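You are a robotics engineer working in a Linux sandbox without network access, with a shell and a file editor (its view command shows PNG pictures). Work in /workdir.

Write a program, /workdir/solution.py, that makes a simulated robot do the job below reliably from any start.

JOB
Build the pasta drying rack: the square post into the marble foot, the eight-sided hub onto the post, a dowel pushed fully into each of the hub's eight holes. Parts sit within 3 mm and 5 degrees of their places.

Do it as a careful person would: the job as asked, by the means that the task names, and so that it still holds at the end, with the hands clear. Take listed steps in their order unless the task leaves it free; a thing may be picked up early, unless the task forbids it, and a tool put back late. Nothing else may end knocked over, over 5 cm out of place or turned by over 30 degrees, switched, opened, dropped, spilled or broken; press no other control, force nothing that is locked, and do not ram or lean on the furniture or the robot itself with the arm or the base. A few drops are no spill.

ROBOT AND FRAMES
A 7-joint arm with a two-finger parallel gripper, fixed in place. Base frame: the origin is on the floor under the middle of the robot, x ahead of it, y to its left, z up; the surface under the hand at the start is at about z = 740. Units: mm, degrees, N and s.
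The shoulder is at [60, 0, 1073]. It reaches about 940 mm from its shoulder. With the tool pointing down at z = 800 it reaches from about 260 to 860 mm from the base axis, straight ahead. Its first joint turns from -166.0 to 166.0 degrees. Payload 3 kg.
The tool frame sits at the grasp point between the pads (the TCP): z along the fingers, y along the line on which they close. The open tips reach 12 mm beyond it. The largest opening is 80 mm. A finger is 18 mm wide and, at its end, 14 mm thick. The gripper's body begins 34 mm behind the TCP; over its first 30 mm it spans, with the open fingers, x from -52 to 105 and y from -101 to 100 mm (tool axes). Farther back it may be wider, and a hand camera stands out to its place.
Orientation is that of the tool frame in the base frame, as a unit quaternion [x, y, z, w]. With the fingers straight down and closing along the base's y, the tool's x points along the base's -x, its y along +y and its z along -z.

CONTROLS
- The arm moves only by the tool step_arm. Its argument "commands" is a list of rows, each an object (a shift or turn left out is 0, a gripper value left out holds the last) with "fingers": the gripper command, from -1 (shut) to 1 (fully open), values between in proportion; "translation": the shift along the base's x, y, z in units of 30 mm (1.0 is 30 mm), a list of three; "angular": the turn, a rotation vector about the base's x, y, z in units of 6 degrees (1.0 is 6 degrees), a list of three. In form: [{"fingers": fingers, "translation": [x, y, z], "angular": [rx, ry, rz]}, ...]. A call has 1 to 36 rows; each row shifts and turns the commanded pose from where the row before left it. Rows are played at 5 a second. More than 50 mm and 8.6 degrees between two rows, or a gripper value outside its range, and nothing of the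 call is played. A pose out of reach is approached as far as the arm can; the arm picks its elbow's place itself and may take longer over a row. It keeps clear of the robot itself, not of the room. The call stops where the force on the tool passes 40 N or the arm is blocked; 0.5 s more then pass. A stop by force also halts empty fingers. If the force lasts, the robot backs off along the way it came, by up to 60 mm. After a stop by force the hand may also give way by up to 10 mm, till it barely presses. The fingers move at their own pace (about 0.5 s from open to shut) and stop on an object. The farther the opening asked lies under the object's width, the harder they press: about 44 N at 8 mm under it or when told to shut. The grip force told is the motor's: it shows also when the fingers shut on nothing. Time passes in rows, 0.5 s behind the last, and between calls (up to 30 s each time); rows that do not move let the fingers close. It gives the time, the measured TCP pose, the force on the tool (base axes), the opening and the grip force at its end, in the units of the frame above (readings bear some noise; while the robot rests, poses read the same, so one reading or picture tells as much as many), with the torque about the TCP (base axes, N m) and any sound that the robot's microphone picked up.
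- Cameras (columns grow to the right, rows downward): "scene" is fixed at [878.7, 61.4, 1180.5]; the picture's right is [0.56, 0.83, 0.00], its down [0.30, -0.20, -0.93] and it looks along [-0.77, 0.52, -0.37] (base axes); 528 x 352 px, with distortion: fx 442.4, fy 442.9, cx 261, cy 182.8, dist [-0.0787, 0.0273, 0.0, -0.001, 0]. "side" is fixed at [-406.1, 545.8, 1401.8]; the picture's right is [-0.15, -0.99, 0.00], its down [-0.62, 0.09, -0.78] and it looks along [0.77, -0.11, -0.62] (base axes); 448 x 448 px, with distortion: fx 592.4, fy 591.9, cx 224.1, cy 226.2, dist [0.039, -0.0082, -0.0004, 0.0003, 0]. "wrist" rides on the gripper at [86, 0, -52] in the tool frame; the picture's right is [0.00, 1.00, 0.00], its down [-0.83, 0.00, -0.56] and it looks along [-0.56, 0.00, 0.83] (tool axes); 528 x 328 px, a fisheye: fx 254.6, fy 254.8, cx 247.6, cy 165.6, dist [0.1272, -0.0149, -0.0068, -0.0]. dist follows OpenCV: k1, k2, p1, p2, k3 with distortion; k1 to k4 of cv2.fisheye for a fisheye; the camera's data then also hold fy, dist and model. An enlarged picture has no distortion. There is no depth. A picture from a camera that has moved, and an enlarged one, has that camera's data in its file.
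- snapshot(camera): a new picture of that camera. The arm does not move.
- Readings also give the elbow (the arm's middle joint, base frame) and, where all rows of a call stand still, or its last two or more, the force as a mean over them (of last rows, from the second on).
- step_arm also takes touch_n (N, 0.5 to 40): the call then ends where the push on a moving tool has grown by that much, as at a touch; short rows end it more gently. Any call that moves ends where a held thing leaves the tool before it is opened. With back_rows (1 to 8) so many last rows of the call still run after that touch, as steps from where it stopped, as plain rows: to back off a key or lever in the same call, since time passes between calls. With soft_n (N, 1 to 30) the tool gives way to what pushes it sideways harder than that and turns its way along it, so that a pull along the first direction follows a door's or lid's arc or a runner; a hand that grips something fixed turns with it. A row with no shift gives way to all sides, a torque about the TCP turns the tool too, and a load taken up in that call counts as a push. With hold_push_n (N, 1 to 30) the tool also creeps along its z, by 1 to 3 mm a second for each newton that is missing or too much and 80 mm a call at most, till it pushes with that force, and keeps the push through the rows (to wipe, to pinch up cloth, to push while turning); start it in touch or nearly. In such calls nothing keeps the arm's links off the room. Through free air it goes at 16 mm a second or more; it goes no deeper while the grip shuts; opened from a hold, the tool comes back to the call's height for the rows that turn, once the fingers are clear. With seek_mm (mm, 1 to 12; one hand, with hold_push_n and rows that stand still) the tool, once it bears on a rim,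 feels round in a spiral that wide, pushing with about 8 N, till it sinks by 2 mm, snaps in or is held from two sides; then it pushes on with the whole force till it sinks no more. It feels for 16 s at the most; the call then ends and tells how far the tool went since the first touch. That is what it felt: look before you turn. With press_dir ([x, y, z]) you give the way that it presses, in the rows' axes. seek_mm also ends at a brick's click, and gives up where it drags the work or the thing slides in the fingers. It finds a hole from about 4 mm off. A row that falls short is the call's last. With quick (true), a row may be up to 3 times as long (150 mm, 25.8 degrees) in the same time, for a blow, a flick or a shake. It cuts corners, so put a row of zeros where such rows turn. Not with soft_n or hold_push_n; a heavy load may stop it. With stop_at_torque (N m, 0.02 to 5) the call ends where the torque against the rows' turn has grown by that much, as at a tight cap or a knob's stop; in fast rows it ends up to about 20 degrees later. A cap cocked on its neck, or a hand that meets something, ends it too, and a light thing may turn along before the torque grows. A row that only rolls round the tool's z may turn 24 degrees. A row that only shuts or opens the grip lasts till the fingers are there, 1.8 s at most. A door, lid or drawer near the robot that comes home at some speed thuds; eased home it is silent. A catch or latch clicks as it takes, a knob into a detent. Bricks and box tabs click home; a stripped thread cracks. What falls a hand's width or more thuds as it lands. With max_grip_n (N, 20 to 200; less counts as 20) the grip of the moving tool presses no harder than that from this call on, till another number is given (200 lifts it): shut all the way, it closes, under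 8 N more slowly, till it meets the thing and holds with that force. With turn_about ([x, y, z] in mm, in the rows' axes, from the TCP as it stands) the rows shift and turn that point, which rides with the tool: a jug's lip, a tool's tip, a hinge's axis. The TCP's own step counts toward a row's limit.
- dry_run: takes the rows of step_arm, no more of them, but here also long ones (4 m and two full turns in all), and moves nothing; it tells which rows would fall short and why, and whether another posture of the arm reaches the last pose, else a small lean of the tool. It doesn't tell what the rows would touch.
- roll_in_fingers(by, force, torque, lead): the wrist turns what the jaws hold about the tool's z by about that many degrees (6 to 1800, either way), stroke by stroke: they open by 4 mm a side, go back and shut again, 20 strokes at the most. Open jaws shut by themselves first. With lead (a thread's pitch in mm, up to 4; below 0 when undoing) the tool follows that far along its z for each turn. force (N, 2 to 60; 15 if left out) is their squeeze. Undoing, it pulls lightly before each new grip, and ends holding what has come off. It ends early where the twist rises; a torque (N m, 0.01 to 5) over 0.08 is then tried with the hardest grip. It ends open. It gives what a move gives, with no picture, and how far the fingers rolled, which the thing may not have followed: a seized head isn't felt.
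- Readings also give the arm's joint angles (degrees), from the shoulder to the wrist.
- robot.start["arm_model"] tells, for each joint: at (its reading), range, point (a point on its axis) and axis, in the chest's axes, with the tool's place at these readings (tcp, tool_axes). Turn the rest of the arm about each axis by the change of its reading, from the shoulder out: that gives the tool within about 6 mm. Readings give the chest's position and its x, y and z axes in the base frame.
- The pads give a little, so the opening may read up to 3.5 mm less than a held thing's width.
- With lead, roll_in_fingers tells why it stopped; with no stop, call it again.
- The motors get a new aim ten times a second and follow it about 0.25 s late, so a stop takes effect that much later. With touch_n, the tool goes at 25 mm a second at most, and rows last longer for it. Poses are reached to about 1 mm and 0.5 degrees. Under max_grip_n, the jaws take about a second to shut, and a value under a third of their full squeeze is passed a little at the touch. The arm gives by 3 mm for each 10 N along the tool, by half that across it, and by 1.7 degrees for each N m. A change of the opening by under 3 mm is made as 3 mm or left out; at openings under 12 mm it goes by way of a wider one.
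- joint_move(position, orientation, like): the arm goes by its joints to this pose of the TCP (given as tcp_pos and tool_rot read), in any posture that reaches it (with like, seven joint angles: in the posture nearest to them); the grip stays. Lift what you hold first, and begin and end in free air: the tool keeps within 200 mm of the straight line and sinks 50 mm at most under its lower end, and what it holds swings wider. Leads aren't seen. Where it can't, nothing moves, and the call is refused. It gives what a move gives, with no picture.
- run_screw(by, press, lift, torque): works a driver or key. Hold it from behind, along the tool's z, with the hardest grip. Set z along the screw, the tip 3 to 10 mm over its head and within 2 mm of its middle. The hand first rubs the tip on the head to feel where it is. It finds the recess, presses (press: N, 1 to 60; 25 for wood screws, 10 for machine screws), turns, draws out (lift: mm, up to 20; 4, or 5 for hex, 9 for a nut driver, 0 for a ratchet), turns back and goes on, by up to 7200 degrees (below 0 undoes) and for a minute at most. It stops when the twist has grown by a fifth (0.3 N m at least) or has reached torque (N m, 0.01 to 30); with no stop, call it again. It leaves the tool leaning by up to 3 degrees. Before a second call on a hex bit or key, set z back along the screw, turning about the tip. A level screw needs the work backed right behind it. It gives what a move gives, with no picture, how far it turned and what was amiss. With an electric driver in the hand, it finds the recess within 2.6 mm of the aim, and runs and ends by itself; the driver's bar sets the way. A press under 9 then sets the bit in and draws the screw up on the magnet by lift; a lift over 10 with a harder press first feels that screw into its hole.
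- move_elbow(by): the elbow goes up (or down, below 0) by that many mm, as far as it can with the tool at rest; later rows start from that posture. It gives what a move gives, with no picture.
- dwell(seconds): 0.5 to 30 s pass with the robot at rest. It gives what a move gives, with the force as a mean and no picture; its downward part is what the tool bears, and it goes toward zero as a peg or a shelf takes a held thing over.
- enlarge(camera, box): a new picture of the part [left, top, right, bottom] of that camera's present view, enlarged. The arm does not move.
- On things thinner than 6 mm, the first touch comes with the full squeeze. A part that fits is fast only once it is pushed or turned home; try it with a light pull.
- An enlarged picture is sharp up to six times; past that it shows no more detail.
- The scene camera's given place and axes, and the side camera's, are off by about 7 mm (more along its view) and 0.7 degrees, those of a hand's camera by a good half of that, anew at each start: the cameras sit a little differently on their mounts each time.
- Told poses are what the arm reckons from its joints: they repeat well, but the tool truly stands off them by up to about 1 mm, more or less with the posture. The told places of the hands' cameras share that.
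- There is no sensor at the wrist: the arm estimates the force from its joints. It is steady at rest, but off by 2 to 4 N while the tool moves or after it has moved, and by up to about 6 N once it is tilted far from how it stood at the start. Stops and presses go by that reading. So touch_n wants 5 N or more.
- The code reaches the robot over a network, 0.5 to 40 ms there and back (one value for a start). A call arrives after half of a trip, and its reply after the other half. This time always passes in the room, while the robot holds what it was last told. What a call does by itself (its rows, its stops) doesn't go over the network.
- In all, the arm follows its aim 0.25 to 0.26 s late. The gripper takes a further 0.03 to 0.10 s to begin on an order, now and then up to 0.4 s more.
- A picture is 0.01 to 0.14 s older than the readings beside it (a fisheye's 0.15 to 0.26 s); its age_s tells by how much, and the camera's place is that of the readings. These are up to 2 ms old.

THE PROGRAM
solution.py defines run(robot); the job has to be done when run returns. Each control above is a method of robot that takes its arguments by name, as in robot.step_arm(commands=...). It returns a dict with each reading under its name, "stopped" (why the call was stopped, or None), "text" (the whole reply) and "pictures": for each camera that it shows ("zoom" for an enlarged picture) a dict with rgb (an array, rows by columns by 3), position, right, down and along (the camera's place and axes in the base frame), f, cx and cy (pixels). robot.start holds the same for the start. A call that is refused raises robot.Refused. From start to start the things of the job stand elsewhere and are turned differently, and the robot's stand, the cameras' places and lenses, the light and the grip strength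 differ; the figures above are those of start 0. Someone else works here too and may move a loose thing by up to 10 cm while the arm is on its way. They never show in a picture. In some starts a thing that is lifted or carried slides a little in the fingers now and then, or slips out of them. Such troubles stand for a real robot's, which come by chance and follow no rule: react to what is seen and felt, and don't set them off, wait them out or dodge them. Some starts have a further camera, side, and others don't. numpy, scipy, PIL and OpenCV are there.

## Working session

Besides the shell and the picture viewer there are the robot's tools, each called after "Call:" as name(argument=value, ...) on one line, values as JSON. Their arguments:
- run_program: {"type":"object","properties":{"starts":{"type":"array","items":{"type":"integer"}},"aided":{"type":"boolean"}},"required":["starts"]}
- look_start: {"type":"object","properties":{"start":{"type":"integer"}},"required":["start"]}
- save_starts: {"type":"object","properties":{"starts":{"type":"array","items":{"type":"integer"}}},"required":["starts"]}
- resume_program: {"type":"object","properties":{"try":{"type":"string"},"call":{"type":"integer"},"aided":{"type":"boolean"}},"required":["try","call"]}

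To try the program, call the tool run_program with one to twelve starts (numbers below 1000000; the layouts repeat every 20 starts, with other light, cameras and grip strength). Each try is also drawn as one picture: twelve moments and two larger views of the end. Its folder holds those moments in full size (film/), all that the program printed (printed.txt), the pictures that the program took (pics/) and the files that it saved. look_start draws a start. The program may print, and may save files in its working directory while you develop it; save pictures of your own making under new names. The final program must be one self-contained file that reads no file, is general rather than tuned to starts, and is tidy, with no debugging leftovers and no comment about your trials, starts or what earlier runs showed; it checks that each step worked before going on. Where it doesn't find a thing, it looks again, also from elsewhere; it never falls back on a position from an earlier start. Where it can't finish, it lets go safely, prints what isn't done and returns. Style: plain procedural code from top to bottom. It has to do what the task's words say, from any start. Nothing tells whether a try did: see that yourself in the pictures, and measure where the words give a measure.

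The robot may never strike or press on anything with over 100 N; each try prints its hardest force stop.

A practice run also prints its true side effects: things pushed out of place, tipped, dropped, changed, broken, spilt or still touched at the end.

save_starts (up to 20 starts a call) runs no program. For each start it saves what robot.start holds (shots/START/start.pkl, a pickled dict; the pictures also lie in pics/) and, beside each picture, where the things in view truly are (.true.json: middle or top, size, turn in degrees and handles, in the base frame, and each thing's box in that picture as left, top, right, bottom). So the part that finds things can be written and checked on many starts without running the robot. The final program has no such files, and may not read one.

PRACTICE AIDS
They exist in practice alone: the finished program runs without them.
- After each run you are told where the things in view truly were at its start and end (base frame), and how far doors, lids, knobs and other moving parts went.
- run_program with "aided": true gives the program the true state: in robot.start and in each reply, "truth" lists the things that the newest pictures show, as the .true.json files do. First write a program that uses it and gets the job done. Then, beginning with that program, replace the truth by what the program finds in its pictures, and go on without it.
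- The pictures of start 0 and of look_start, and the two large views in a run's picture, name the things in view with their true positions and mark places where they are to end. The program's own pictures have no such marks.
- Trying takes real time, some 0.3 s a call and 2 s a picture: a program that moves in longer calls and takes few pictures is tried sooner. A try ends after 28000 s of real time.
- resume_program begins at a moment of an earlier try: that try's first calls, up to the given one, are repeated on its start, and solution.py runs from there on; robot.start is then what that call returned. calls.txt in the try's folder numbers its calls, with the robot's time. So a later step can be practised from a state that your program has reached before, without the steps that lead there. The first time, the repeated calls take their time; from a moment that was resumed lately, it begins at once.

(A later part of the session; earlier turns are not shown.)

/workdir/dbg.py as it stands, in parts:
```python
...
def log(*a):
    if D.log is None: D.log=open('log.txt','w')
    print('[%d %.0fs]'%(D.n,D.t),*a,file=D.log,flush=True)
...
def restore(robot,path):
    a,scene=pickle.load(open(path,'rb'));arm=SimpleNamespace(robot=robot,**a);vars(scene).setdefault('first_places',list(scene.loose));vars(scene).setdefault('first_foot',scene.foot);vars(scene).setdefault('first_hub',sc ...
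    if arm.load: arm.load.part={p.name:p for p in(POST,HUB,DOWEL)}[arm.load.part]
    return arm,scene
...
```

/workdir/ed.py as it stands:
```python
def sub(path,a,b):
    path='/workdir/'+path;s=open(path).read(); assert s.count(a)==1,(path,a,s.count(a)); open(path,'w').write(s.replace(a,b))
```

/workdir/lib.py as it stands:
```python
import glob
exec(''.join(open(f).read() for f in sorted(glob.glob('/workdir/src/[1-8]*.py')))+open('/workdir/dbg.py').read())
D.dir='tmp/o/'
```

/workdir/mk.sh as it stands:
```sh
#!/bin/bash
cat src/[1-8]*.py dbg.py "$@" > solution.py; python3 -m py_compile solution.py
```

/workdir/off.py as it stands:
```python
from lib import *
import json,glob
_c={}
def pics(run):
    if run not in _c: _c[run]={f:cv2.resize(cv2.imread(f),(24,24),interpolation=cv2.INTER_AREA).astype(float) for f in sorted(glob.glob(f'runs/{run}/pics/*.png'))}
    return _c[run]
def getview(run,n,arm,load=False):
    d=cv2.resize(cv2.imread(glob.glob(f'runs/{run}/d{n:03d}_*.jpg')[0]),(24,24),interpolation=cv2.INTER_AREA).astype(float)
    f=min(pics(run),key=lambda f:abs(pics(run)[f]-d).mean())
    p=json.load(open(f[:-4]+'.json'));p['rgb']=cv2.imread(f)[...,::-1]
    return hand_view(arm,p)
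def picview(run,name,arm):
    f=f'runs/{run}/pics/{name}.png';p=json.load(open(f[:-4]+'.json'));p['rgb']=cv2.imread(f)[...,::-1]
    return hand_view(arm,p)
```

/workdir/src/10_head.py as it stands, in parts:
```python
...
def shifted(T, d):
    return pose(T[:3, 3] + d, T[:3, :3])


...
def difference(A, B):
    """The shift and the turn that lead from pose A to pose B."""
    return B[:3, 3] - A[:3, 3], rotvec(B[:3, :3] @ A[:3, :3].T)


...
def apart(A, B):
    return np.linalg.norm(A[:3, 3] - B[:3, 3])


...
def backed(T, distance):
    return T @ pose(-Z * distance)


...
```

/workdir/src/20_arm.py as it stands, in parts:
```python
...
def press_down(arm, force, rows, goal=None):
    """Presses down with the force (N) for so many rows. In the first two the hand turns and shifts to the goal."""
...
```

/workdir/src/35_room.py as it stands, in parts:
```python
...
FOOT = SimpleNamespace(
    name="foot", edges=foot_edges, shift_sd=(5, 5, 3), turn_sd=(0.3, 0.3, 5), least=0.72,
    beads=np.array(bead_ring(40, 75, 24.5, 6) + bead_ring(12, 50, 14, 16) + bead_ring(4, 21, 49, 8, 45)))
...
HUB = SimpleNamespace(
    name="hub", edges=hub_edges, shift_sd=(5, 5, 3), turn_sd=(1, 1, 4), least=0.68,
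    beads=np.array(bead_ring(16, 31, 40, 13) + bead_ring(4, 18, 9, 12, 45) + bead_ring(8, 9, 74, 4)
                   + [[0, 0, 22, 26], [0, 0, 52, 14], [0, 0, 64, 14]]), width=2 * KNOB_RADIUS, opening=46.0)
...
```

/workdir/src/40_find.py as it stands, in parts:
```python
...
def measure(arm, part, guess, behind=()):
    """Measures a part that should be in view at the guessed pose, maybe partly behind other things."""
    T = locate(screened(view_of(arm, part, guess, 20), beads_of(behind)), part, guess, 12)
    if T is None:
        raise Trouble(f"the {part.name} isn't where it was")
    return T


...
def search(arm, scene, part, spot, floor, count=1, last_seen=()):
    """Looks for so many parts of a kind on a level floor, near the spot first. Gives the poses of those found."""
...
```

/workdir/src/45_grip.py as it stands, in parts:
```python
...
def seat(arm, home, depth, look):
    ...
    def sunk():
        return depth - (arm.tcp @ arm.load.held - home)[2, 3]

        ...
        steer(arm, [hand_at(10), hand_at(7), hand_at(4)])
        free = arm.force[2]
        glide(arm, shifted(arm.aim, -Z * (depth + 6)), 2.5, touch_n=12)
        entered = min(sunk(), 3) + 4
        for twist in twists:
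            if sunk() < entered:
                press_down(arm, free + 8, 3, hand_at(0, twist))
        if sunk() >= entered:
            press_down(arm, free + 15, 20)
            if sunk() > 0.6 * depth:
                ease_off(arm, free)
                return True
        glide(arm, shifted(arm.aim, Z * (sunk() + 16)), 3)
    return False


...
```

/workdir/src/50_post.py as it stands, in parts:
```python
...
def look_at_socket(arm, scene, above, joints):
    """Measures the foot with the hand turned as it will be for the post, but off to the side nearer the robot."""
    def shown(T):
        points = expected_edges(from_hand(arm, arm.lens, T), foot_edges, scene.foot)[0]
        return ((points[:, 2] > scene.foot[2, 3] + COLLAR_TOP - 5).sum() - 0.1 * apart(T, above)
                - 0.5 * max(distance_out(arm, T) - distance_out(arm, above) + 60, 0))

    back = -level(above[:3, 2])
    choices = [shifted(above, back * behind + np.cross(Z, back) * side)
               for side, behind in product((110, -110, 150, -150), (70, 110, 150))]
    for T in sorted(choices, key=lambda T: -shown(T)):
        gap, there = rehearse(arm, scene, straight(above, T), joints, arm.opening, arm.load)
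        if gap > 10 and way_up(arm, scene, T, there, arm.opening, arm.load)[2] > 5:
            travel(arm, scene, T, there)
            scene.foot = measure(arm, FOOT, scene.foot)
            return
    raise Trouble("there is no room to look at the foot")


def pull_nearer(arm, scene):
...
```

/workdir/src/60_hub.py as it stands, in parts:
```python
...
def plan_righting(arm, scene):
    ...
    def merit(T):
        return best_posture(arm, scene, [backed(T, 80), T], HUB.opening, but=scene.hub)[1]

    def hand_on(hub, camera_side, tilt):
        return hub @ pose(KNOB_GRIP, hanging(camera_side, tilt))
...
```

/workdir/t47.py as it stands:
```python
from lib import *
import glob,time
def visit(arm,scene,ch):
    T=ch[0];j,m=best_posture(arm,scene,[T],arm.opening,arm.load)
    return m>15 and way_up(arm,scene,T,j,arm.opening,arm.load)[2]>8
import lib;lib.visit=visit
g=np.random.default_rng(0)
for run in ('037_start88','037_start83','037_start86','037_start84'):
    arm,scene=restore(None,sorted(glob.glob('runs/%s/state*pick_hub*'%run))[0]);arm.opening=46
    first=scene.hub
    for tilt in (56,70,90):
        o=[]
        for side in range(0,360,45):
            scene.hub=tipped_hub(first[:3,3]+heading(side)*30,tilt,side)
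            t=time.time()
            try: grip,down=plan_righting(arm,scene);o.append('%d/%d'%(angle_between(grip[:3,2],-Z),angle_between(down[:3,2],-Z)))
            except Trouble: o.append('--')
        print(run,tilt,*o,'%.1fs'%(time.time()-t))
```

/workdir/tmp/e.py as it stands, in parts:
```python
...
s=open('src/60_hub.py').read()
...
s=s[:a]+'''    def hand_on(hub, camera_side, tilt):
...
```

```bash
cd /workdir; cat > t48.py <<'E'
import re,glob,numpy as np
A=lambda s:np.array([float(x) for x in s.replace(',',' ').split()])
for r in sorted(glob.glob('runs/03[0-8]_start*')):
    L=open(r+'/log.txt').read().split('\n')
    try:
        a=[i for i,l in enumerate(L) if '== stand_post' in l][0];b=[i for i,l in enumerate(L) if 'seat True' in l][0]
        H=[l for l in L[a:b] if 'in hand post' in l];F=[l for l in L[a:b] if 'locate foot' in l][0]
        P=[l for l in L[a:b] if 'pressed' in l]
        m=re.search(r'tip \[(.*?)\].*op ([\d.]+) q (\S+).*roll (-?\d+) \[(.*?)\] z\[(.*?)\] x(-?[\d.]+)',H[0])
        f=re.search(r'foot \[(.*?)\] z\[(.*?)\] x(-?[\d.]+)',F)
        p=re.search(r'\[([-\d. ]+)\] z\[(.*?)\] x(-?[\d.]+)',P[-1])
        h=np.radians(float(m[7])+180);u=np.array([np.cos(h),np.sin(h)]);v=np.array([-u[1],u[0]])
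        e=(A(p[1])+A(p[2])*120-A(f[1]))[:2]
    except Exception as x: continue
    print(r[5:].replace('start',''),'tip',A(m[1]).round(1),'q',m[3],'roll %3s'%m[4],'head %4.0f'%((np.degrees(h)+180)%360-180),'final along %5.1f left %5.1f'%(e@u,e@v),'rounds',len(H))
E
python3 t48.py
```

```text
030_40 tip [-164.2   -0.    10. ] q 0.88 roll  -3 head  140 final along  -0.1 left  -0.5 rounds 1
030_41 tip [-1.498e+02 -1.000e-01  1.740e+01] q 0.96 roll  12 head  132 final along   1.4 left  -0.0 rounds 1
030_42 tip [-118.2   -0.5   29.9] q -0.93 roll   3 head  127 final along   1.3 left  -1.3 rounds 1
030_43 tip [-118.6   -0.9   31.2] q -0.90 roll  -6 head   36 final along   0.3 left   0.9 rounds 1
030_44 tip [-168.7   -0.4   70.7] q 0.94 roll   0 head  149 final along  -1.1 left   0.1 rounds 1
030_45 tip [-120.1   -0.3    8.3] q -0.97 roll   6 head   44 final along   0.8 left   0.3 rounds 1
030_46 tip [-120.4   -0.4    5.7] q -1.00 roll  -0 head  129 final along   0.2 left   0.3 rounds 1
030_47 tip [-148.8   -0.4    9.5] q 0.83 roll  -6 head  128 final along   1.7 left   0.5 rounds 1
030_48 tip [-149.    -0.5   11.9] q 0.87 roll  -9 head  142 final along   0.7 left  -0.5 rounds 1
031_49 tip [-149.3    0.3   16.6] q 0.85 roll  15 head  135 final along   1.1 left  -0.6 rounds 1
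032_49 tip [-148.     0.2   18. ] q 0.89 roll  15 head   45 final along   2.2 left  -0.1 rounds 1
032_50 tip [-119.3    0.2    9.1] q -0.99 roll   6 head  133 final along   0.1 left  -0.4 rounds 1
032_51 tip [-119.9   -0.9    7.6] q -1.00 roll   6 head  140 final along   0.2 left  -0.6 rounds 1
032_52 tip [-119.7   -0.2   12. ] q -0.95 roll   9 head  117 final along   0.8 left  -0.5 rounds 1
032_53 tip [-133.1    2.5   39.4] q -0.95 roll  12 head  140 final along   0.4 left  -2.1 rounds 3
032_54 tip [-164.7   -0.8    7.9] q 0.91 roll  -6 head   40 final along  -0.8 left   1.6 rounds 1
032_55 tip [-163.2    0.2   44.6] q 0.88 roll  15 head   54 final along   1.2 left  -0.6 rounds 2
032_56 tip [-152.4    0.8   12.1] q 0.96 roll  -9 head  156 final along   0.6 left   1.3 rounds 4
032_57 tip [-120.7   -0.2    9. ] q -0.98 roll   3 head  129 final along   0.5 left   3.2 rounds 4
032_58 tip [-120.2   -1.5   10.3] q -0.95 roll  12 head  130 final along   0.8 left   2.8 rounds 4
032_59 tip [-165.    -0.5   19. ] q 0.90 roll -12 head  132 final along   0.7 left  -0.4 rounds 1
033_54 tip [-167.5   -0.9   16.5] q 0.76 roll  -6 head   40 final along   1.4 left   1.1 rounds 2
033_60 tip [-120.5   -0.7   14.5] q -0.95 roll   9 head  140 final along   0.1 left   1.2 rounds 4
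033_61 tip [-149.5    1.4   22.4] q -0.87 roll  12 head  132 final along  -0.5 left  -0.2 rounds 1
033_62 tip [-117.6    1.2   30.6] q -0.94 roll   3 head  127 final along  -0.7 left   0.5 rounds 1
033_63 tip [-150.   -1.   24.] q -0.84 roll  -9 head   36 final along  -0.1 left   0.1 rounds 2
033_64 tip [-193.7    0.2   42.1] q 0.99 roll  -0 head  149 final along   0.3 left  -1.0 rounds 1
033_65 tip [-119.9   -0.3   10.6] q -0.90 roll   9 head   44 final along   0.3 left   0.6 rounds 1
033_66 tip [-119.8   -0.9   12.7] q -0.98 roll   9 head  130 final along  -0.9 left   1.7 rounds 4
033_67 tip [-149.2    0.2    6.6] q -0.98 roll  -6 head  129 final along   0.3 left  -1.2 rounds 1
033_68 tip [-132.5   -0.7   32. ] q -0.94 roll  -3 head  142 final along  -0.2 left   0.1 rounds 1
033_69 tip [-151.    -0.4   14.8] q 0.86 roll  15 head   45 final along   1.0 left  -0.1 rounds 1
033_78 tip [-119.2    0.5   33.9] q -0.87 roll  12 head  130 final along   1.6 left  -0.0 rounds 6
034_70 tip [-119.1   -0.8    9. ] q -0.95 roll   6 head  133 final along  -0.8 left   1.0 rounds 9
034_71 tip [-119.1    0.    15.1] q -0.94 roll   9 head  140 final along   0.6 left   0.1 rounds 1
034_72 tip [-118.8   -0.9   31.3] q -0.90 roll   9 head  117 final along   0.9 left   2.2 rounds 4
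034_73 tip [-133.2    0.7   39.1] q -0.63 roll  12 head  140 final along   0.8 left  -0.4 rounds 1
034_74 tip [-149.     0.    14.5] q 1.00 roll  -9 head  130 final along  -0.3 left  -0.4 rounds 1
034_75 tip [-158.8    0.7   56.1] q 0.56 roll  15 head   55 final along   0.5 left  -0.2 rounds 1
034_76 tip [-133.7   -0.8   32.1] q -0.96 roll  -0 head  156 final along   0.5 left  -0.2 rounds 1
034_77 tip [-120.4    0.2    9.3] q -0.98 roll   3 head  129 final along   0.7 left  -0.4 rounds 1
034_79 tip [-132.5    0.9   45.6] q -0.44 roll -12 head  132 final along   0.8 left   0.1 rounds 1
034_80 tip [-164.4    0.8   10.1] q 0.89 roll  -3 head  140 final along  -0.5 left  -2.1 rounds 5
034_81 tip [-149.4    1.6   16.6] q -1.00 roll  12 head  132 final along  -1.4 left   0.5 rounds 1
034_82 tip [-117.8    0.7   29.5] q -0.95 roll   3 head  127 final along   0.8 left  -0.3 rounds 1
037_82 tip [-117.8    0.4   29.2] q -0.96 roll   3 head  127 final along  -1.3 left   0.2 rounds 5
037_83 tip [-150.    -1.2   15.5] q -0.94 roll  -6 head   36 final along   2.8 left   0.1 rounds 1
037_84 tip [-192.8   -0.7   42.3] q 0.95 roll   0 head  150 final along   0.2 left   0.5 rounds 1
037_85 tip [-120.2   -0.4    7.1] q -0.95 roll   6 head   44 final along   1.0 left   0.7 rounds 1
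037_86 tip [-119.8   -0.9   10.1] q -0.95 roll   6 head  129 final along  -0.2 left   1.3 rounds 4
037_87 tip [-1.639e+02 -1.000e-01  1.690e+01] q 0.89 roll  -9 head   39 final along   1.7 left   2.1 rounds 1
037_88 tip [-149.9   -0.4   11. ] q -0.93 roll  -9 head  142 final along   0.2 left   2.7 rounds 4
037_89 tip [-149.2    0.8   13.3] q 0.93 roll  15 head   45 final along   0.8 left  -0.1 rounds 1
037_90 tip [-119.7   -0.8    6.1] q -0.98 roll   6 head  133 final along   1.3 left   1.2 rounds 1
037_91 tip [-119.6    1.1   11. ] q -0.98 roll   6 head  140 final along  -0.1 left  -0.4 rounds 1
037_92 tip [-119.4    0.6   14.8] q -0.88 roll   9 head   26 final along   0.8 left  -3.0 rounds 3
038_40 tip [-165.4   -0.4    8.2] q 0.87 roll  -6 head  140 final along   2.4 left   0.5 rounds 2
038_41 tip [-151.9    0.4   17.6] q 0.93 roll  12 head  132 final along   0.3 left   0.0 rounds 1
038_42 tip [-118.    -0.5   30.5] q -0.86 roll   3 head  127 final along   0.7 left   1.9 rounds 4
038_43 tip [-150.2   -0.4   13.1] q -0.91 roll  -9 head   37 final along   0.8 left   0.9 rounds 14
038_44 tip [-1.694e+02 -1.000e-01  7.020e+01] q 0.45 roll   0 head  149 final along  -0.2 left   0.3 rounds 1
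038_45 tip [-120.1   -0.5   10.3] q -0.95 roll   9 head   44 final along   1.4 left   0.9 rounds 1
038_46 tip [-119.7   -0.4   11.4] q -0.89 roll   9 head  129 final along  -0.1 left  -0.2 rounds 1
038_47 tip [-118.8   -0.9   29.6] q -0.93 roll  -3 head  129 final along   1.3 left   0.5 rounds 1
038_48 tip [-148.6   -0.7   10.6] q 0.89 roll  -9 head  142 final along   0.9 left  -1.1 rounds 1
038_49 tip [-148.6    0.4   12. ] q 0.91 roll  15 head   45 final along   2.4 left  -0.3 rounds 1
038_50 tip [-119.3   -0.     7.6] q -0.97 roll   6 head  133 final along   0.2 left   0.0 rounds 1
038_51 tip [-120.2   -0.9    8.4] q -0.98 roll   6 head  140 final along   1.2 left   0.0 rounds 1
```

```bash
cd /workdir; cat > t49.py <<'E'
import re,glob,numpy as np
np.set_printoptions(precision=1,suppress=True,sign=' ',floatmode='fixed')
A=lambda s:np.array([float(x) for x in s.replace(',',' ').split()])
for r in sorted(glob.glob('runs/03[78]_start*')):
    L=open(r+'/log.txt').read().split('\n')
    try:
        a=[i for i,l in enumerate(L) if '== stand_post' in l][0];b=[i for i,l in enumerate(L) if 'seat True' in l][0]
        H=[l for l in L[a:b] if 'in hand post' in l];F=[l for l in L[a:b] if 'locate foot' in l][0]
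        M=[l for l in L if 'mount' in l][0]
        P=[l for l in L[a:b] if 'pressed' in l]
        m=re.search(r'tip \[(.*?)\].*op ([\d.]+) q (\S+).*roll (-?\d+) \[(.*?)\] z\[(.*?)\] x(-?[\d.]+) TRUE\s+\w+ \[(.*?)\]',H[0])
        f=re.search(r'foot \[(.*?)\] z\[(.*?)\] x(-?[\d.]+).*TRUE\s+\w+ \[(.*?)\]',F)
        c=re.search(r'foot \[(.*?)\]',M)
        p=re.search(r'\[([-\d. ]+)\] z\[(.*?)\] x(-?[\d.]+)',P[-1])
        h=np.radians(float(m[7])+180);u=np.array([np.cos(h),np.sin(h),0]);R=np.array([u,[-u[1],u[0],0],[0,0,1]])
        e=R@(A(p[1])+A(p[2])*120-A(f[1]));tf=A(f[4])-[0,0,27]
    except Exception as x: continue
    print(r[5:].replace('start',''),'final',e[:2],'foot err',R@(A(f[1])-tf),'calib err',R@(A(c[1])-tf),'post err',R@(A(m[5])-A(m[8])),'rounds',len(H))
E
python3 t49.py
```

```text
037_82 final [-1.3  0.2] foot err [ 2.2 -1.4 -2.9] calib err [-0.7 -0.6 -1.8] post err [ 1.1 -1.5 -4.7] rounds 5
037_83 final [ 2.8  0.1] foot err [ 1.1  2.4 -2.0] calib err [-0.5  0.2 -0.1] post err [ 0.8  1.4 -0.3] rounds 1
037_84 final [ 0.2  0.5] foot err [-0.1 -2.0 -1.5] calib err [-0.5 -0.5  0.2] post err [-0.3 -0.2 -0.5] rounds 1
037_85 final [ 1.0  0.7] foot err [ 1.3 -0.3 -1.8] calib err [ 0.4 -0.3 -0.2] post err [ 0.1  0.4 -1.6] rounds 1
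037_86 final [-0.2  1.3] foot err [ 1.8 -0.3 -1.7] calib err [ 0.9  0.5 -0.5] post err [ 0.7  0.4 -1.7] rounds 4
037_87 final [ 1.7  2.1] foot err [ 0.3 -2.0 -0.9] calib err [ 0.9 -0.8  1.0] post err [-0.1  0.8  0.3] rounds 1
037_88 final [ 0.2  2.7] foot err [ 0.9 -2.1 -1.6] calib err [-0.2 -0.2 -0.6] post err [ 1.0  0.7 -0.5] rounds 4
037_89 final [ 0.8 -0.1] foot err [ 1.1  0.9 -2.2] calib err [ 0.9  1.9  0.9] post err [-0.3  0.3 -0.6] rounds 1
037_90 final [ 1.3  1.2] foot err [ 0.1 -1.1 -2.0] calib err [-0.3 -0.4  0.0] post err [ 0.0  0.8 -4.4] rounds 1
037_91 final [-0.1 -0.4] foot err [-0.8 -0.6 -0.8] calib err [ 0.1 -1.2 -0.2] post err [-0.4 -0.7 -2.6] rounds 1
037_92 final [ 0.8 -3.0] foot err [ 0.4  2.9 -0.8] calib err [-0.1  1.3  0.7] post err [ 0.1 -0.9 -0.6] rounds 3
038_40 final [ 2.4  0.5] foot err [-0.7 -0.4 -0.7] calib err [ 0.2 -0.1  0.5] post err [ 1.6 -0.2  0.2] rounds 2
038_41 final [ 0.3  0.0] foot err [ 0.1 -1.4 -1.8] calib err [-0.6 -0.0  0.3] post err [-0.8 -0.9  0.1] rounds 1
038_42 final [ 0.7  1.9] foot err [-1.4 -1.2 -2.7] calib err [-2.2 -0.4 -0.3] post err [-1.3  0.7 -3.1] rounds 4
038_43 final [ 0.8  0.9] foot err [ 0.9 -1.1 -0.9] calib err [ 1.1 -0.9  0.4] post err [ 1.1  0.5 -0.7] rounds 14
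038_44 final [-0.2  0.3] foot err [-0.3 -2.8  0.2] calib err [ 0.3 -1.5  0.7] post err [-1.2 -1.1  2.0] rounds 1
038_45 final [ 1.4  0.9] foot err [-0.2 -0.8 -1.8] calib err [-0.5 -1.3 -0.4] post err [ 0.8  0.7 -2.9] rounds 1
038_46 final [-0.1 -0.2] foot err [ 0.6 -0.9 -1.6] calib err [ 0.3  0.5 -0.2] post err [ 0.3  0.9 -1.8] rounds 1
038_47 final [ 1.3  0.5] foot err [ 0.2 -0.2 -0.2] calib err [ 0.3  0.5  0.4] post err [ 1.3  0.7  1.0] rounds 1
038_48 final [ 0.9 -1.1] foot err [-0.2  1.0 -1.3] calib err [-0.6  0.6 -0.2] post err [ 0.9  1.0  1.2] rounds 1
038_49 final [ 2.4 -0.3] foot err [ 0.6  0.4 -1.4] calib err [-0.1  0.8 -0.2] post err [ 1.5  0.1  0.4] rounds 1
038_50 final [ 0.2  0.0] foot err [ 2.0  0.4 -3.4] calib err [ 0.3  0.4 -0.7] post err [ 0.7  0.2 -2.3] rounds 1
038_51 final [ 1.2  0.0] foot err [-0.6  0.2 -1.7] calib err [-0.8  0.4 -0.6] post err [ 1.3  0.8 -0.7] rounds 1
```

```bash
cd /workdir; cat > t50.py <<'E'
from off import *
import re
np.set_printoptions(precision=1,suppress=True,sign=' ',floatmode='fixed')
A=lambda s:np.array([float(x) for x in s.replace(',',' ').split()])
E=[]
for r in sorted(glob.glob('runs/03[78]_start*')):
    L=open(r+'/log.txt').read().split('\n')
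    try:
        a=[i for i,l in enumerate(L) if '== stand_post' in l][0];b=[i for i,l in enumerate(L) if 'seat True' in l][0]
        H=[l for l in L[a:b] if 'in hand post' in l];F=[l for l in L[a:b] if 'locate foot' in l][0]
        m=re.search(r'tip \[(.*?)\].*op ([\d.]+) q (\S+).*roll (-?\d+) \[(.*?)\] z\[(.*?)\] x(-?[\d.]+) TRUE\s+\w+ \[(.*?)\]',H[0])
        f=re.search(r'foot \[(.*?)\] z\[(.*?)\] x(-?[\d.]+).* d(\d+) TRUE\s+\w+ \[(.*?)\]',F)
        h=np.radians(float(m[7])+180);u=np.array([np.cos(h),np.sin(h),0]);R=np.array([u,[-u[1],u[0],0],[0,0,1]])
        tf=A(f[5])-[0,0,27]+(A(m[5])-A(m[8]))*[1,1,0]
    except Exception as x: continue
    arm,scene=restore(None,sorted(glob.glob(r+'/state*stand_post*'))[0])
    v=getview(r[5:],int(f[4]),arm);p=A(f[1]);ray=p+Z*55-v.camera[:3,3]
    pin=p+ray*(scene.table-p[2])/ray[2];c=scene.foot[:3,3]
    e=[(R@(q-tf))[:2] for q in (p,pin,c,(pin+c)/2,(p+pin)/2,(p+pin+c)/3)];E.append(e)
    print(r[5:],R@ray,*e)
E=np.array(E);print('mean',*E.mean(0));print('rms ',*np.sqrt((E**2).mean(0)));print('max',np.linalg.norm(E,axis=2).max(0))
E
python3 t50.py
```

```text
037_start82 [ 114.8 -108.8 -274.4] [ 1.1  0.1] [ 0.6  0.5] [-1.9  0.9] [-0.7  0.7] [ 0.8  0.3] [-0.1  0.5]
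037_start83 [ 171.9  156.1 -296.5] [ 0.4  1.0] [-0.7  0.0] [-1.3 -1.2] [-1.0 -0.6] [-0.2  0.5] [-0.5 -0.1]
037_start84 [ 194.4 -157.1 -351.2] [ 0.2 -1.9] [-0.7 -1.1] [-0.2 -0.4] [-0.5 -0.8] [-0.3 -1.5] [-0.3 -1.1]
037_start85 [ 130.0  151.7 -269.6] [ 1.1 -0.7] [ 0.4 -1.6] [ 0.3 -0.7] [ 0.4 -1.1] [ 0.8 -1.1] [ 0.6 -1.0]
037_start86 [ 131.7 -150.5 -268.2] [ 1.1 -0.7] [ 0.6 -0.0] [ 0.2  0.2] [ 0.4  0.1] [ 0.8 -0.3] [ 0.6 -0.2]
037_start87 [ 213.5 -102.7 -315.0] [ 0.4 -2.9] [-1.0 -2.2] [ 0.6 -1.8] [-0.2 -2.0] [-0.3 -2.6] [-0.0 -2.3]
037_start88 [ 175.6 -152.9 -298.6] [-0.1 -2.8] [-0.7 -2.3] [-1.2 -0.8] [-1.0 -1.5] [-0.4 -2.5] [-0.7 -1.9]
037_start89 [ 215.6 -110.5 -300.9] [ 1.3  0.6] [-0.8  1.8] [ 1.2  1.6] [ 0.2  1.7] [ 0.2  1.2] [ 0.6  1.3]
037_start90 [ 128.1 -157.1 -272.3] [ 0.1 -1.8] [-0.9 -0.7] [-0.4 -1.2] [-0.6 -0.9] [-0.4 -1.3] [-0.4 -1.2]
037_start91 [ 128.3 -149.1 -266.3] [-0.3  0.1] [-0.6  0.5] [ 0.5 -0.5] [-0.1 -0.0] [-0.5  0.3] [-0.2  0.0]
037_start92 [ 135.2  149.1 -266.1] [ 0.4  3.8] [-0.4  3.0] [-0.2  2.2] [-0.3  2.6] [-0.0  3.4] [-0.1  3.0]
038_start40 [ 169.0 -146.3 -314.9] [-2.4 -0.1] [-3.0  0.4] [-1.4  0.1] [-2.2  0.3] [-2.7  0.1] [-2.2  0.1]
038_start41 [ 178.6 -154.5 -300.7] [ 0.9 -0.5] [-0.4  0.6] [ 0.2  0.9] [-0.1  0.7] [ 0.3  0.0] [ 0.2  0.3]
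038_start42 [ 153.0 -109.6 -280.9] [-0.1 -1.9] [-1.4 -1.0] [-0.8 -1.1] [-1.1 -1.1] [-0.7 -1.5] [-0.8 -1.3]
038_start43 [ 133.7  148.6 -301.9] [-0.2 -1.6] [-0.8 -2.3] [-0.0 -1.4] [-0.4 -1.9] [-0.5 -1.9] [-0.3 -1.8]
038_start44 [  95.8 -152.6 -336.4] [ 0.9 -1.7] [ 0.7 -1.5] [ 1.6 -0.5] [ 1.2 -1.0] [ 0.8 -1.6] [ 1.1 -1.2]
038_start45 [ 170.3  112.6 -268.3] [-1.0 -1.4] [-1.9 -2.0] [-1.3 -1.9] [-1.6 -2.0] [-1.4 -1.7] [-1.4 -1.8]
038_start46 [ 131.2 -155.5 -265.1] [ 0.2 -1.8] [-0.4 -0.9] [-0.0 -0.3] [-0.2 -0.6] [-0.1 -1.3] [-0.1 -1.0]
038_start47 [ 157.3 -112.3 -285.0] [-1.1 -0.9] [-1.5 -0.7] [-1.0 -0.1] [-1.3 -0.4] [-1.3 -0.8] [-1.2 -0.6]
038_start48 [ 177.9 -148.6 -306.4] [-1.1  0.1] [-1.7  0.6] [-1.5 -0.4] [-1.6  0.1] [-1.4  0.3] [-1.4  0.1]
038_start49 [ 215.6 -108.6 -298.5] [-0.8  0.3] [-1.7  0.7] [-1.6  0.8] [-1.7  0.8] [-1.3  0.5] [-1.4  0.6]
038_start50 [ 174.4 -154.5 -264.2] [ 1.3  0.2] [-0.5  1.7] [-0.3  0.2] [-0.4  1.0] [ 0.4  1.0] [ 0.1  0.7]
038_start51 [ 130.0 -151.2 -265.7] [-1.8 -0.6] [-2.4  0.0] [-2.1 -0.4] [-2.2 -0.2] [-2.1 -0.3] [-2.1 -0.3]
mean [ 0.0 -0.7] [-0.8 -0.3] [-0.5 -0.3] [-0.7 -0.3] [-0.4 -0.5] [-0.4 -0.4]
rms  [ 1.0  1.6] [ 1.2  1.4] [ 1.1  1.0] [ 1.1  1.2] [ 1.0  1.4] [ 1.0  1.3]
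max [ 3.9  3.0  2.4  2.6  3.4  3.0]
```

```bash
cd /workdir; for r in runs/03[0-8]_start*; do grep "pressed\|seat\|in hand" $r/log.txt | awk -v r=$(basename $r) '{ if (p!="" && $0 !~ /seat True/) print r, p; p=($0 ~ /pressed [0-9.]* 20 /)?$0:"" }' | cut -c1-140; done; echo; grep "pressed\|in hand\|STOPPED" runs/034_start70/log.txt | sed -n 1,200p | awk '/in hand post/{print substr($0,1,12), $0~/tip/?substr($0,index($0,"tip"),60):""; n=0;next} /pressed/{n++; if(n==1||n%4==0)print substr($0,1,110)}' | head -50
```

```text
034_start70 [101 115s]   pressed 18.9 20 [310.  564.  891.1] z[0.0, -0.001, -1.0] x-48.5 [-3.32 -5.02 13.55]
037_start82 [83 118s]   pressed 15.2 20 [276.7 654.6 885. ] z[-0.002, 0.007, -1.0] x-52.2 [-1.11 -3.43 10.09]
038_start43 [135 180s]   pressed 15.8 20 [259.5 628.7 906.4] z[0.003, -0.001, -1.0] x-141.2 [-0.65 -2.67 14.25]
038_start43 [185 242s]   pressed 17.2 20 [262.3 631.1 892.8] z[0.009, -0.001, -1.0] x-142.5 [ 0.19 -5.05 12.61]

[80 80s]   i tip [-119.08   -0.8     8.83] change [-0.07 -0.8  -1.62] tur
[92 100s]    tip [-119.08   -0.83    9.  ] change [-0.   -0.04  0.17] tur
[98 108s]   pressed 11.9 3 [308.4 564.1 910.1] z[-0.001, 0.004, -1.0] x-48.1 [-2.6 -2.9  5.9]
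[101 115s]   pressed 18.9 20 [310.  564.  891.1] z[0.0, -0.001, -1.0] x-48.5 [-3.32 -5.02 13.55]
[104 119s]   tip [-119.07   -1.91   10.32] change [ 0.02 -1.08  1.32] tur
[110 126s]   pressed 12.7 3 [307.7 565.8 913.9] z[0.001, 0.001, -1.0] x-48.0 [ 2.3 -4.1 11.2]
[113 130s]   pressed 12.7 3 [307.  566.4 913.6] z[0.002, 0.002, -1.0] x-46.9 [-0.2 -5.6 10.6]
[117 134s]   pressed 12.7 3 [306.6 565.9 914.2] z[-0.001, 0.005, -1.0] x-40.6 [-2.8 -4.4  9.5]
[121 137s]   tip [-119.05   -2.08    6.9 ] change [ 0.02 -0.16 -3.42] tur
[127 146s]   pressed 11.0 3 [310.9 566.1 914.6] z[0.005, 0.004, -1.0] x-48.4 [-0.1 -2.2  9.7]
[130 149s]   pressed 11.0 3 [311.3 566.1 914.6] z[0.0, 0.0, -1.0] x-46.8 [ 0.7 -1.2 11. ]
[134 154s]   pressed 11.0 3 [311.1 566.4 915. ] z[0.004, 0.001, -1.0] x-40.6 [ 1.  -5.3 10.2]
[138 157s]   tip [-119.01   -0.76    5.14] change [ 0.04  1.32 -1.76] tur
[144 165s]   pressed 12.7 3 [307.5 562.9 913.7] z[0.009, 0.006, -1.0] x-47.9 [ 4.  -1.5  9.5]
[147 168s]   pressed 12.7 3 [307.6 562.8 913. ] z[0.0, 0.006, -1.0] x-47.2 [ 4.4  1.6 10.8]
[151 172s]   pressed 12.7 3 [307.4 562.8 913.7] z[-0.0, 0.001, -1.0] x-40.7 [ 6.2 -1.2 12.9]
[155 176s]   tip [-118.99    0.33    4.51] change [ 0.03  1.08 -0.63] tur
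[161 184s]   pressed 11.9 3 [311.1 562.6 914.5] z[-0.001, 0.004, -1.0] x-48.3 [ 0.  -4.9 11.8]
[164 187s]   pressed 11.9 3 [310.6 562.6 914.5] z[0.002, 0.0, -1.0] x-46.9 [ 1.4 -2.3 11. ]
[168 192s]   pressed 11.9 3 [310.7 562.2 914.5] z[-0.0, 0.002, -1.0] x-40.7 [-0.3 -6.3 12. ]
[172 195s]   tip [-118.92   -1.33    2.88] change [ 0.07 -1.66 -1.63] tur
[178 203s]   pressed 11.2 3 [309.  568.2 914.4] z[0.002, 0.001, -1.0] x-47.8 [ 0.6 -2.3  9.3]
[181 206s]   pressed 11.2 3 [309.2 567.9 914.4] z[0.002, 0.004, -1.0] x-46.8 [ 0.  -3.1 10.2]
[185 211s]   pressed 11.2 3 [309.5 568.2 914.6] z[0.004, 0.001, -1.0] x-40.6 [ 3.2 -2.5  9. ]
[189 214s]   tip [-118.92   -1.02    2.9 ] change [-0.    0.31  0.02] tur
[195 222s]   pressed 11.8 3 [305.9 564.5 914.5] z[0.0, 0.002, -1.0] x-47.9 [ 1.4 -2.6  9.7]
[198 225s]   pressed 11.8 3 [305.8 564.8 914.5] z[0.001, 0.004, -1.0] x-46.6 [ 2.2 -2.9 11.2]
[202 230s]   pressed 11.8 3 [305.  564.1 914.6] z[-0.003, 0.0, -1.0] x-40.4 [-1.7 -0.2 12.3]
[206 233s]   tip [-118.94   -0.58    3.32] change [-0.02  0.44  0.43] tur
[212 241s]   pressed 12.4 3 [312.7 564.6 914.3] z[0.002, -0.001, -1.0] x-48.0 [-0.6 -3.3 11.9]
[215 245s]   pressed 12.4 3 [312.8 564.1 914.4] z[-0.001, 0.002, -1.0] x-46.6 [-0.9 -1.3  9.8]
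[219 249s]   pressed 12.4 3 [313.4 564.6 914.4] z[0.005, 0.002, -1.0] x-40.4 [ 1.6 -4.2  8.9]
[223 252s]   tip [-118.86   -0.75    1.83] change [ 0.08 -0.17 -1.5 ] tur
[229 266s]   pressed 17.7 20 [308.7 562.6 868. ] z[0.003, 0.006, -1.0] x-47.1 [-0.54 -0.53 11.11]
```

```bash
cd /workdir; cat > tmp/e.py <<'E'
from ed import sub
sub('src/45_grip.py','''            press_down(arm, free + 15, 20)
            if sunk() > 0.6 * depth:
''','''            press_down(arm, free + 15, 20)
            if sunk() < 0.9 * depth:
                press_down(arm, free + 24, 20)
            if sunk() > 0.6 * depth:
''')
sub('src/50_post.py','''    """Measures the foot with the hand turned as it will be for the post, but off to the side nearer the robot."""
''','''    """Measures the foot with the hand turned as it will be for the post, but off to the side nearer the robot.

    If the foot hasn't moved, the first views of it, from many sides, count for more than this one.
    """
''')
sub('src/50_post.py','''            scene.foot = measure(arm, FOOT, scene.foot)
            return
''','''            scene.foot = measure(arm, FOOT, scene.foot)
            if apart(scene.foot, scene.first_foot) < 6:
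                scene.foot = shifted(scene.foot, 0.7 * difference(scene.foot, scene.first_foot)[0])
            return
''')
sub('src/60_hub.py','''[backed(T, 80), T], HUB.opening, but=scene.hub)[1]

    def hand_on''','''[backed(T, 80), T, shifted(T, Z * 40)], HUB.opening, but=scene.hub)[1]

    def hand_on''')
E
PYTHONPATH=$PYTHONPATH:. python3 tmp/e.py; python3 t47.py | head -6; ./mk.sh; ls drops.txt resume.txt
```

```text
037_start88 56 10/45 18/45 10/45 18/45 18/45 32/45 32/45 18/45 0.2s
037_start88 70 29/45 41/45 24/45 29/45 41/45 41/45 41/45 29/45 0.2s
037_start88 90 35/59 24/75 44/45 44/45 44/45 48/45 24/75 44/45 0.9s
037_start83 56 18/45 18/45 32/45 18/45 18/45 18/45 18/45 10/45 0.3s
037_start83 70 29/45 29/45 41/45 29/45 29/45 29/45 24/45 24/45 0.2s
037_start83 90 44/45 24/75 24/75 44/45 44/45 44/45 44/45 44/45 0.9s
ls: cannot access 'drops.txt': No such file or directory
ls: cannot access 'resume.txt': No such file or directory
```

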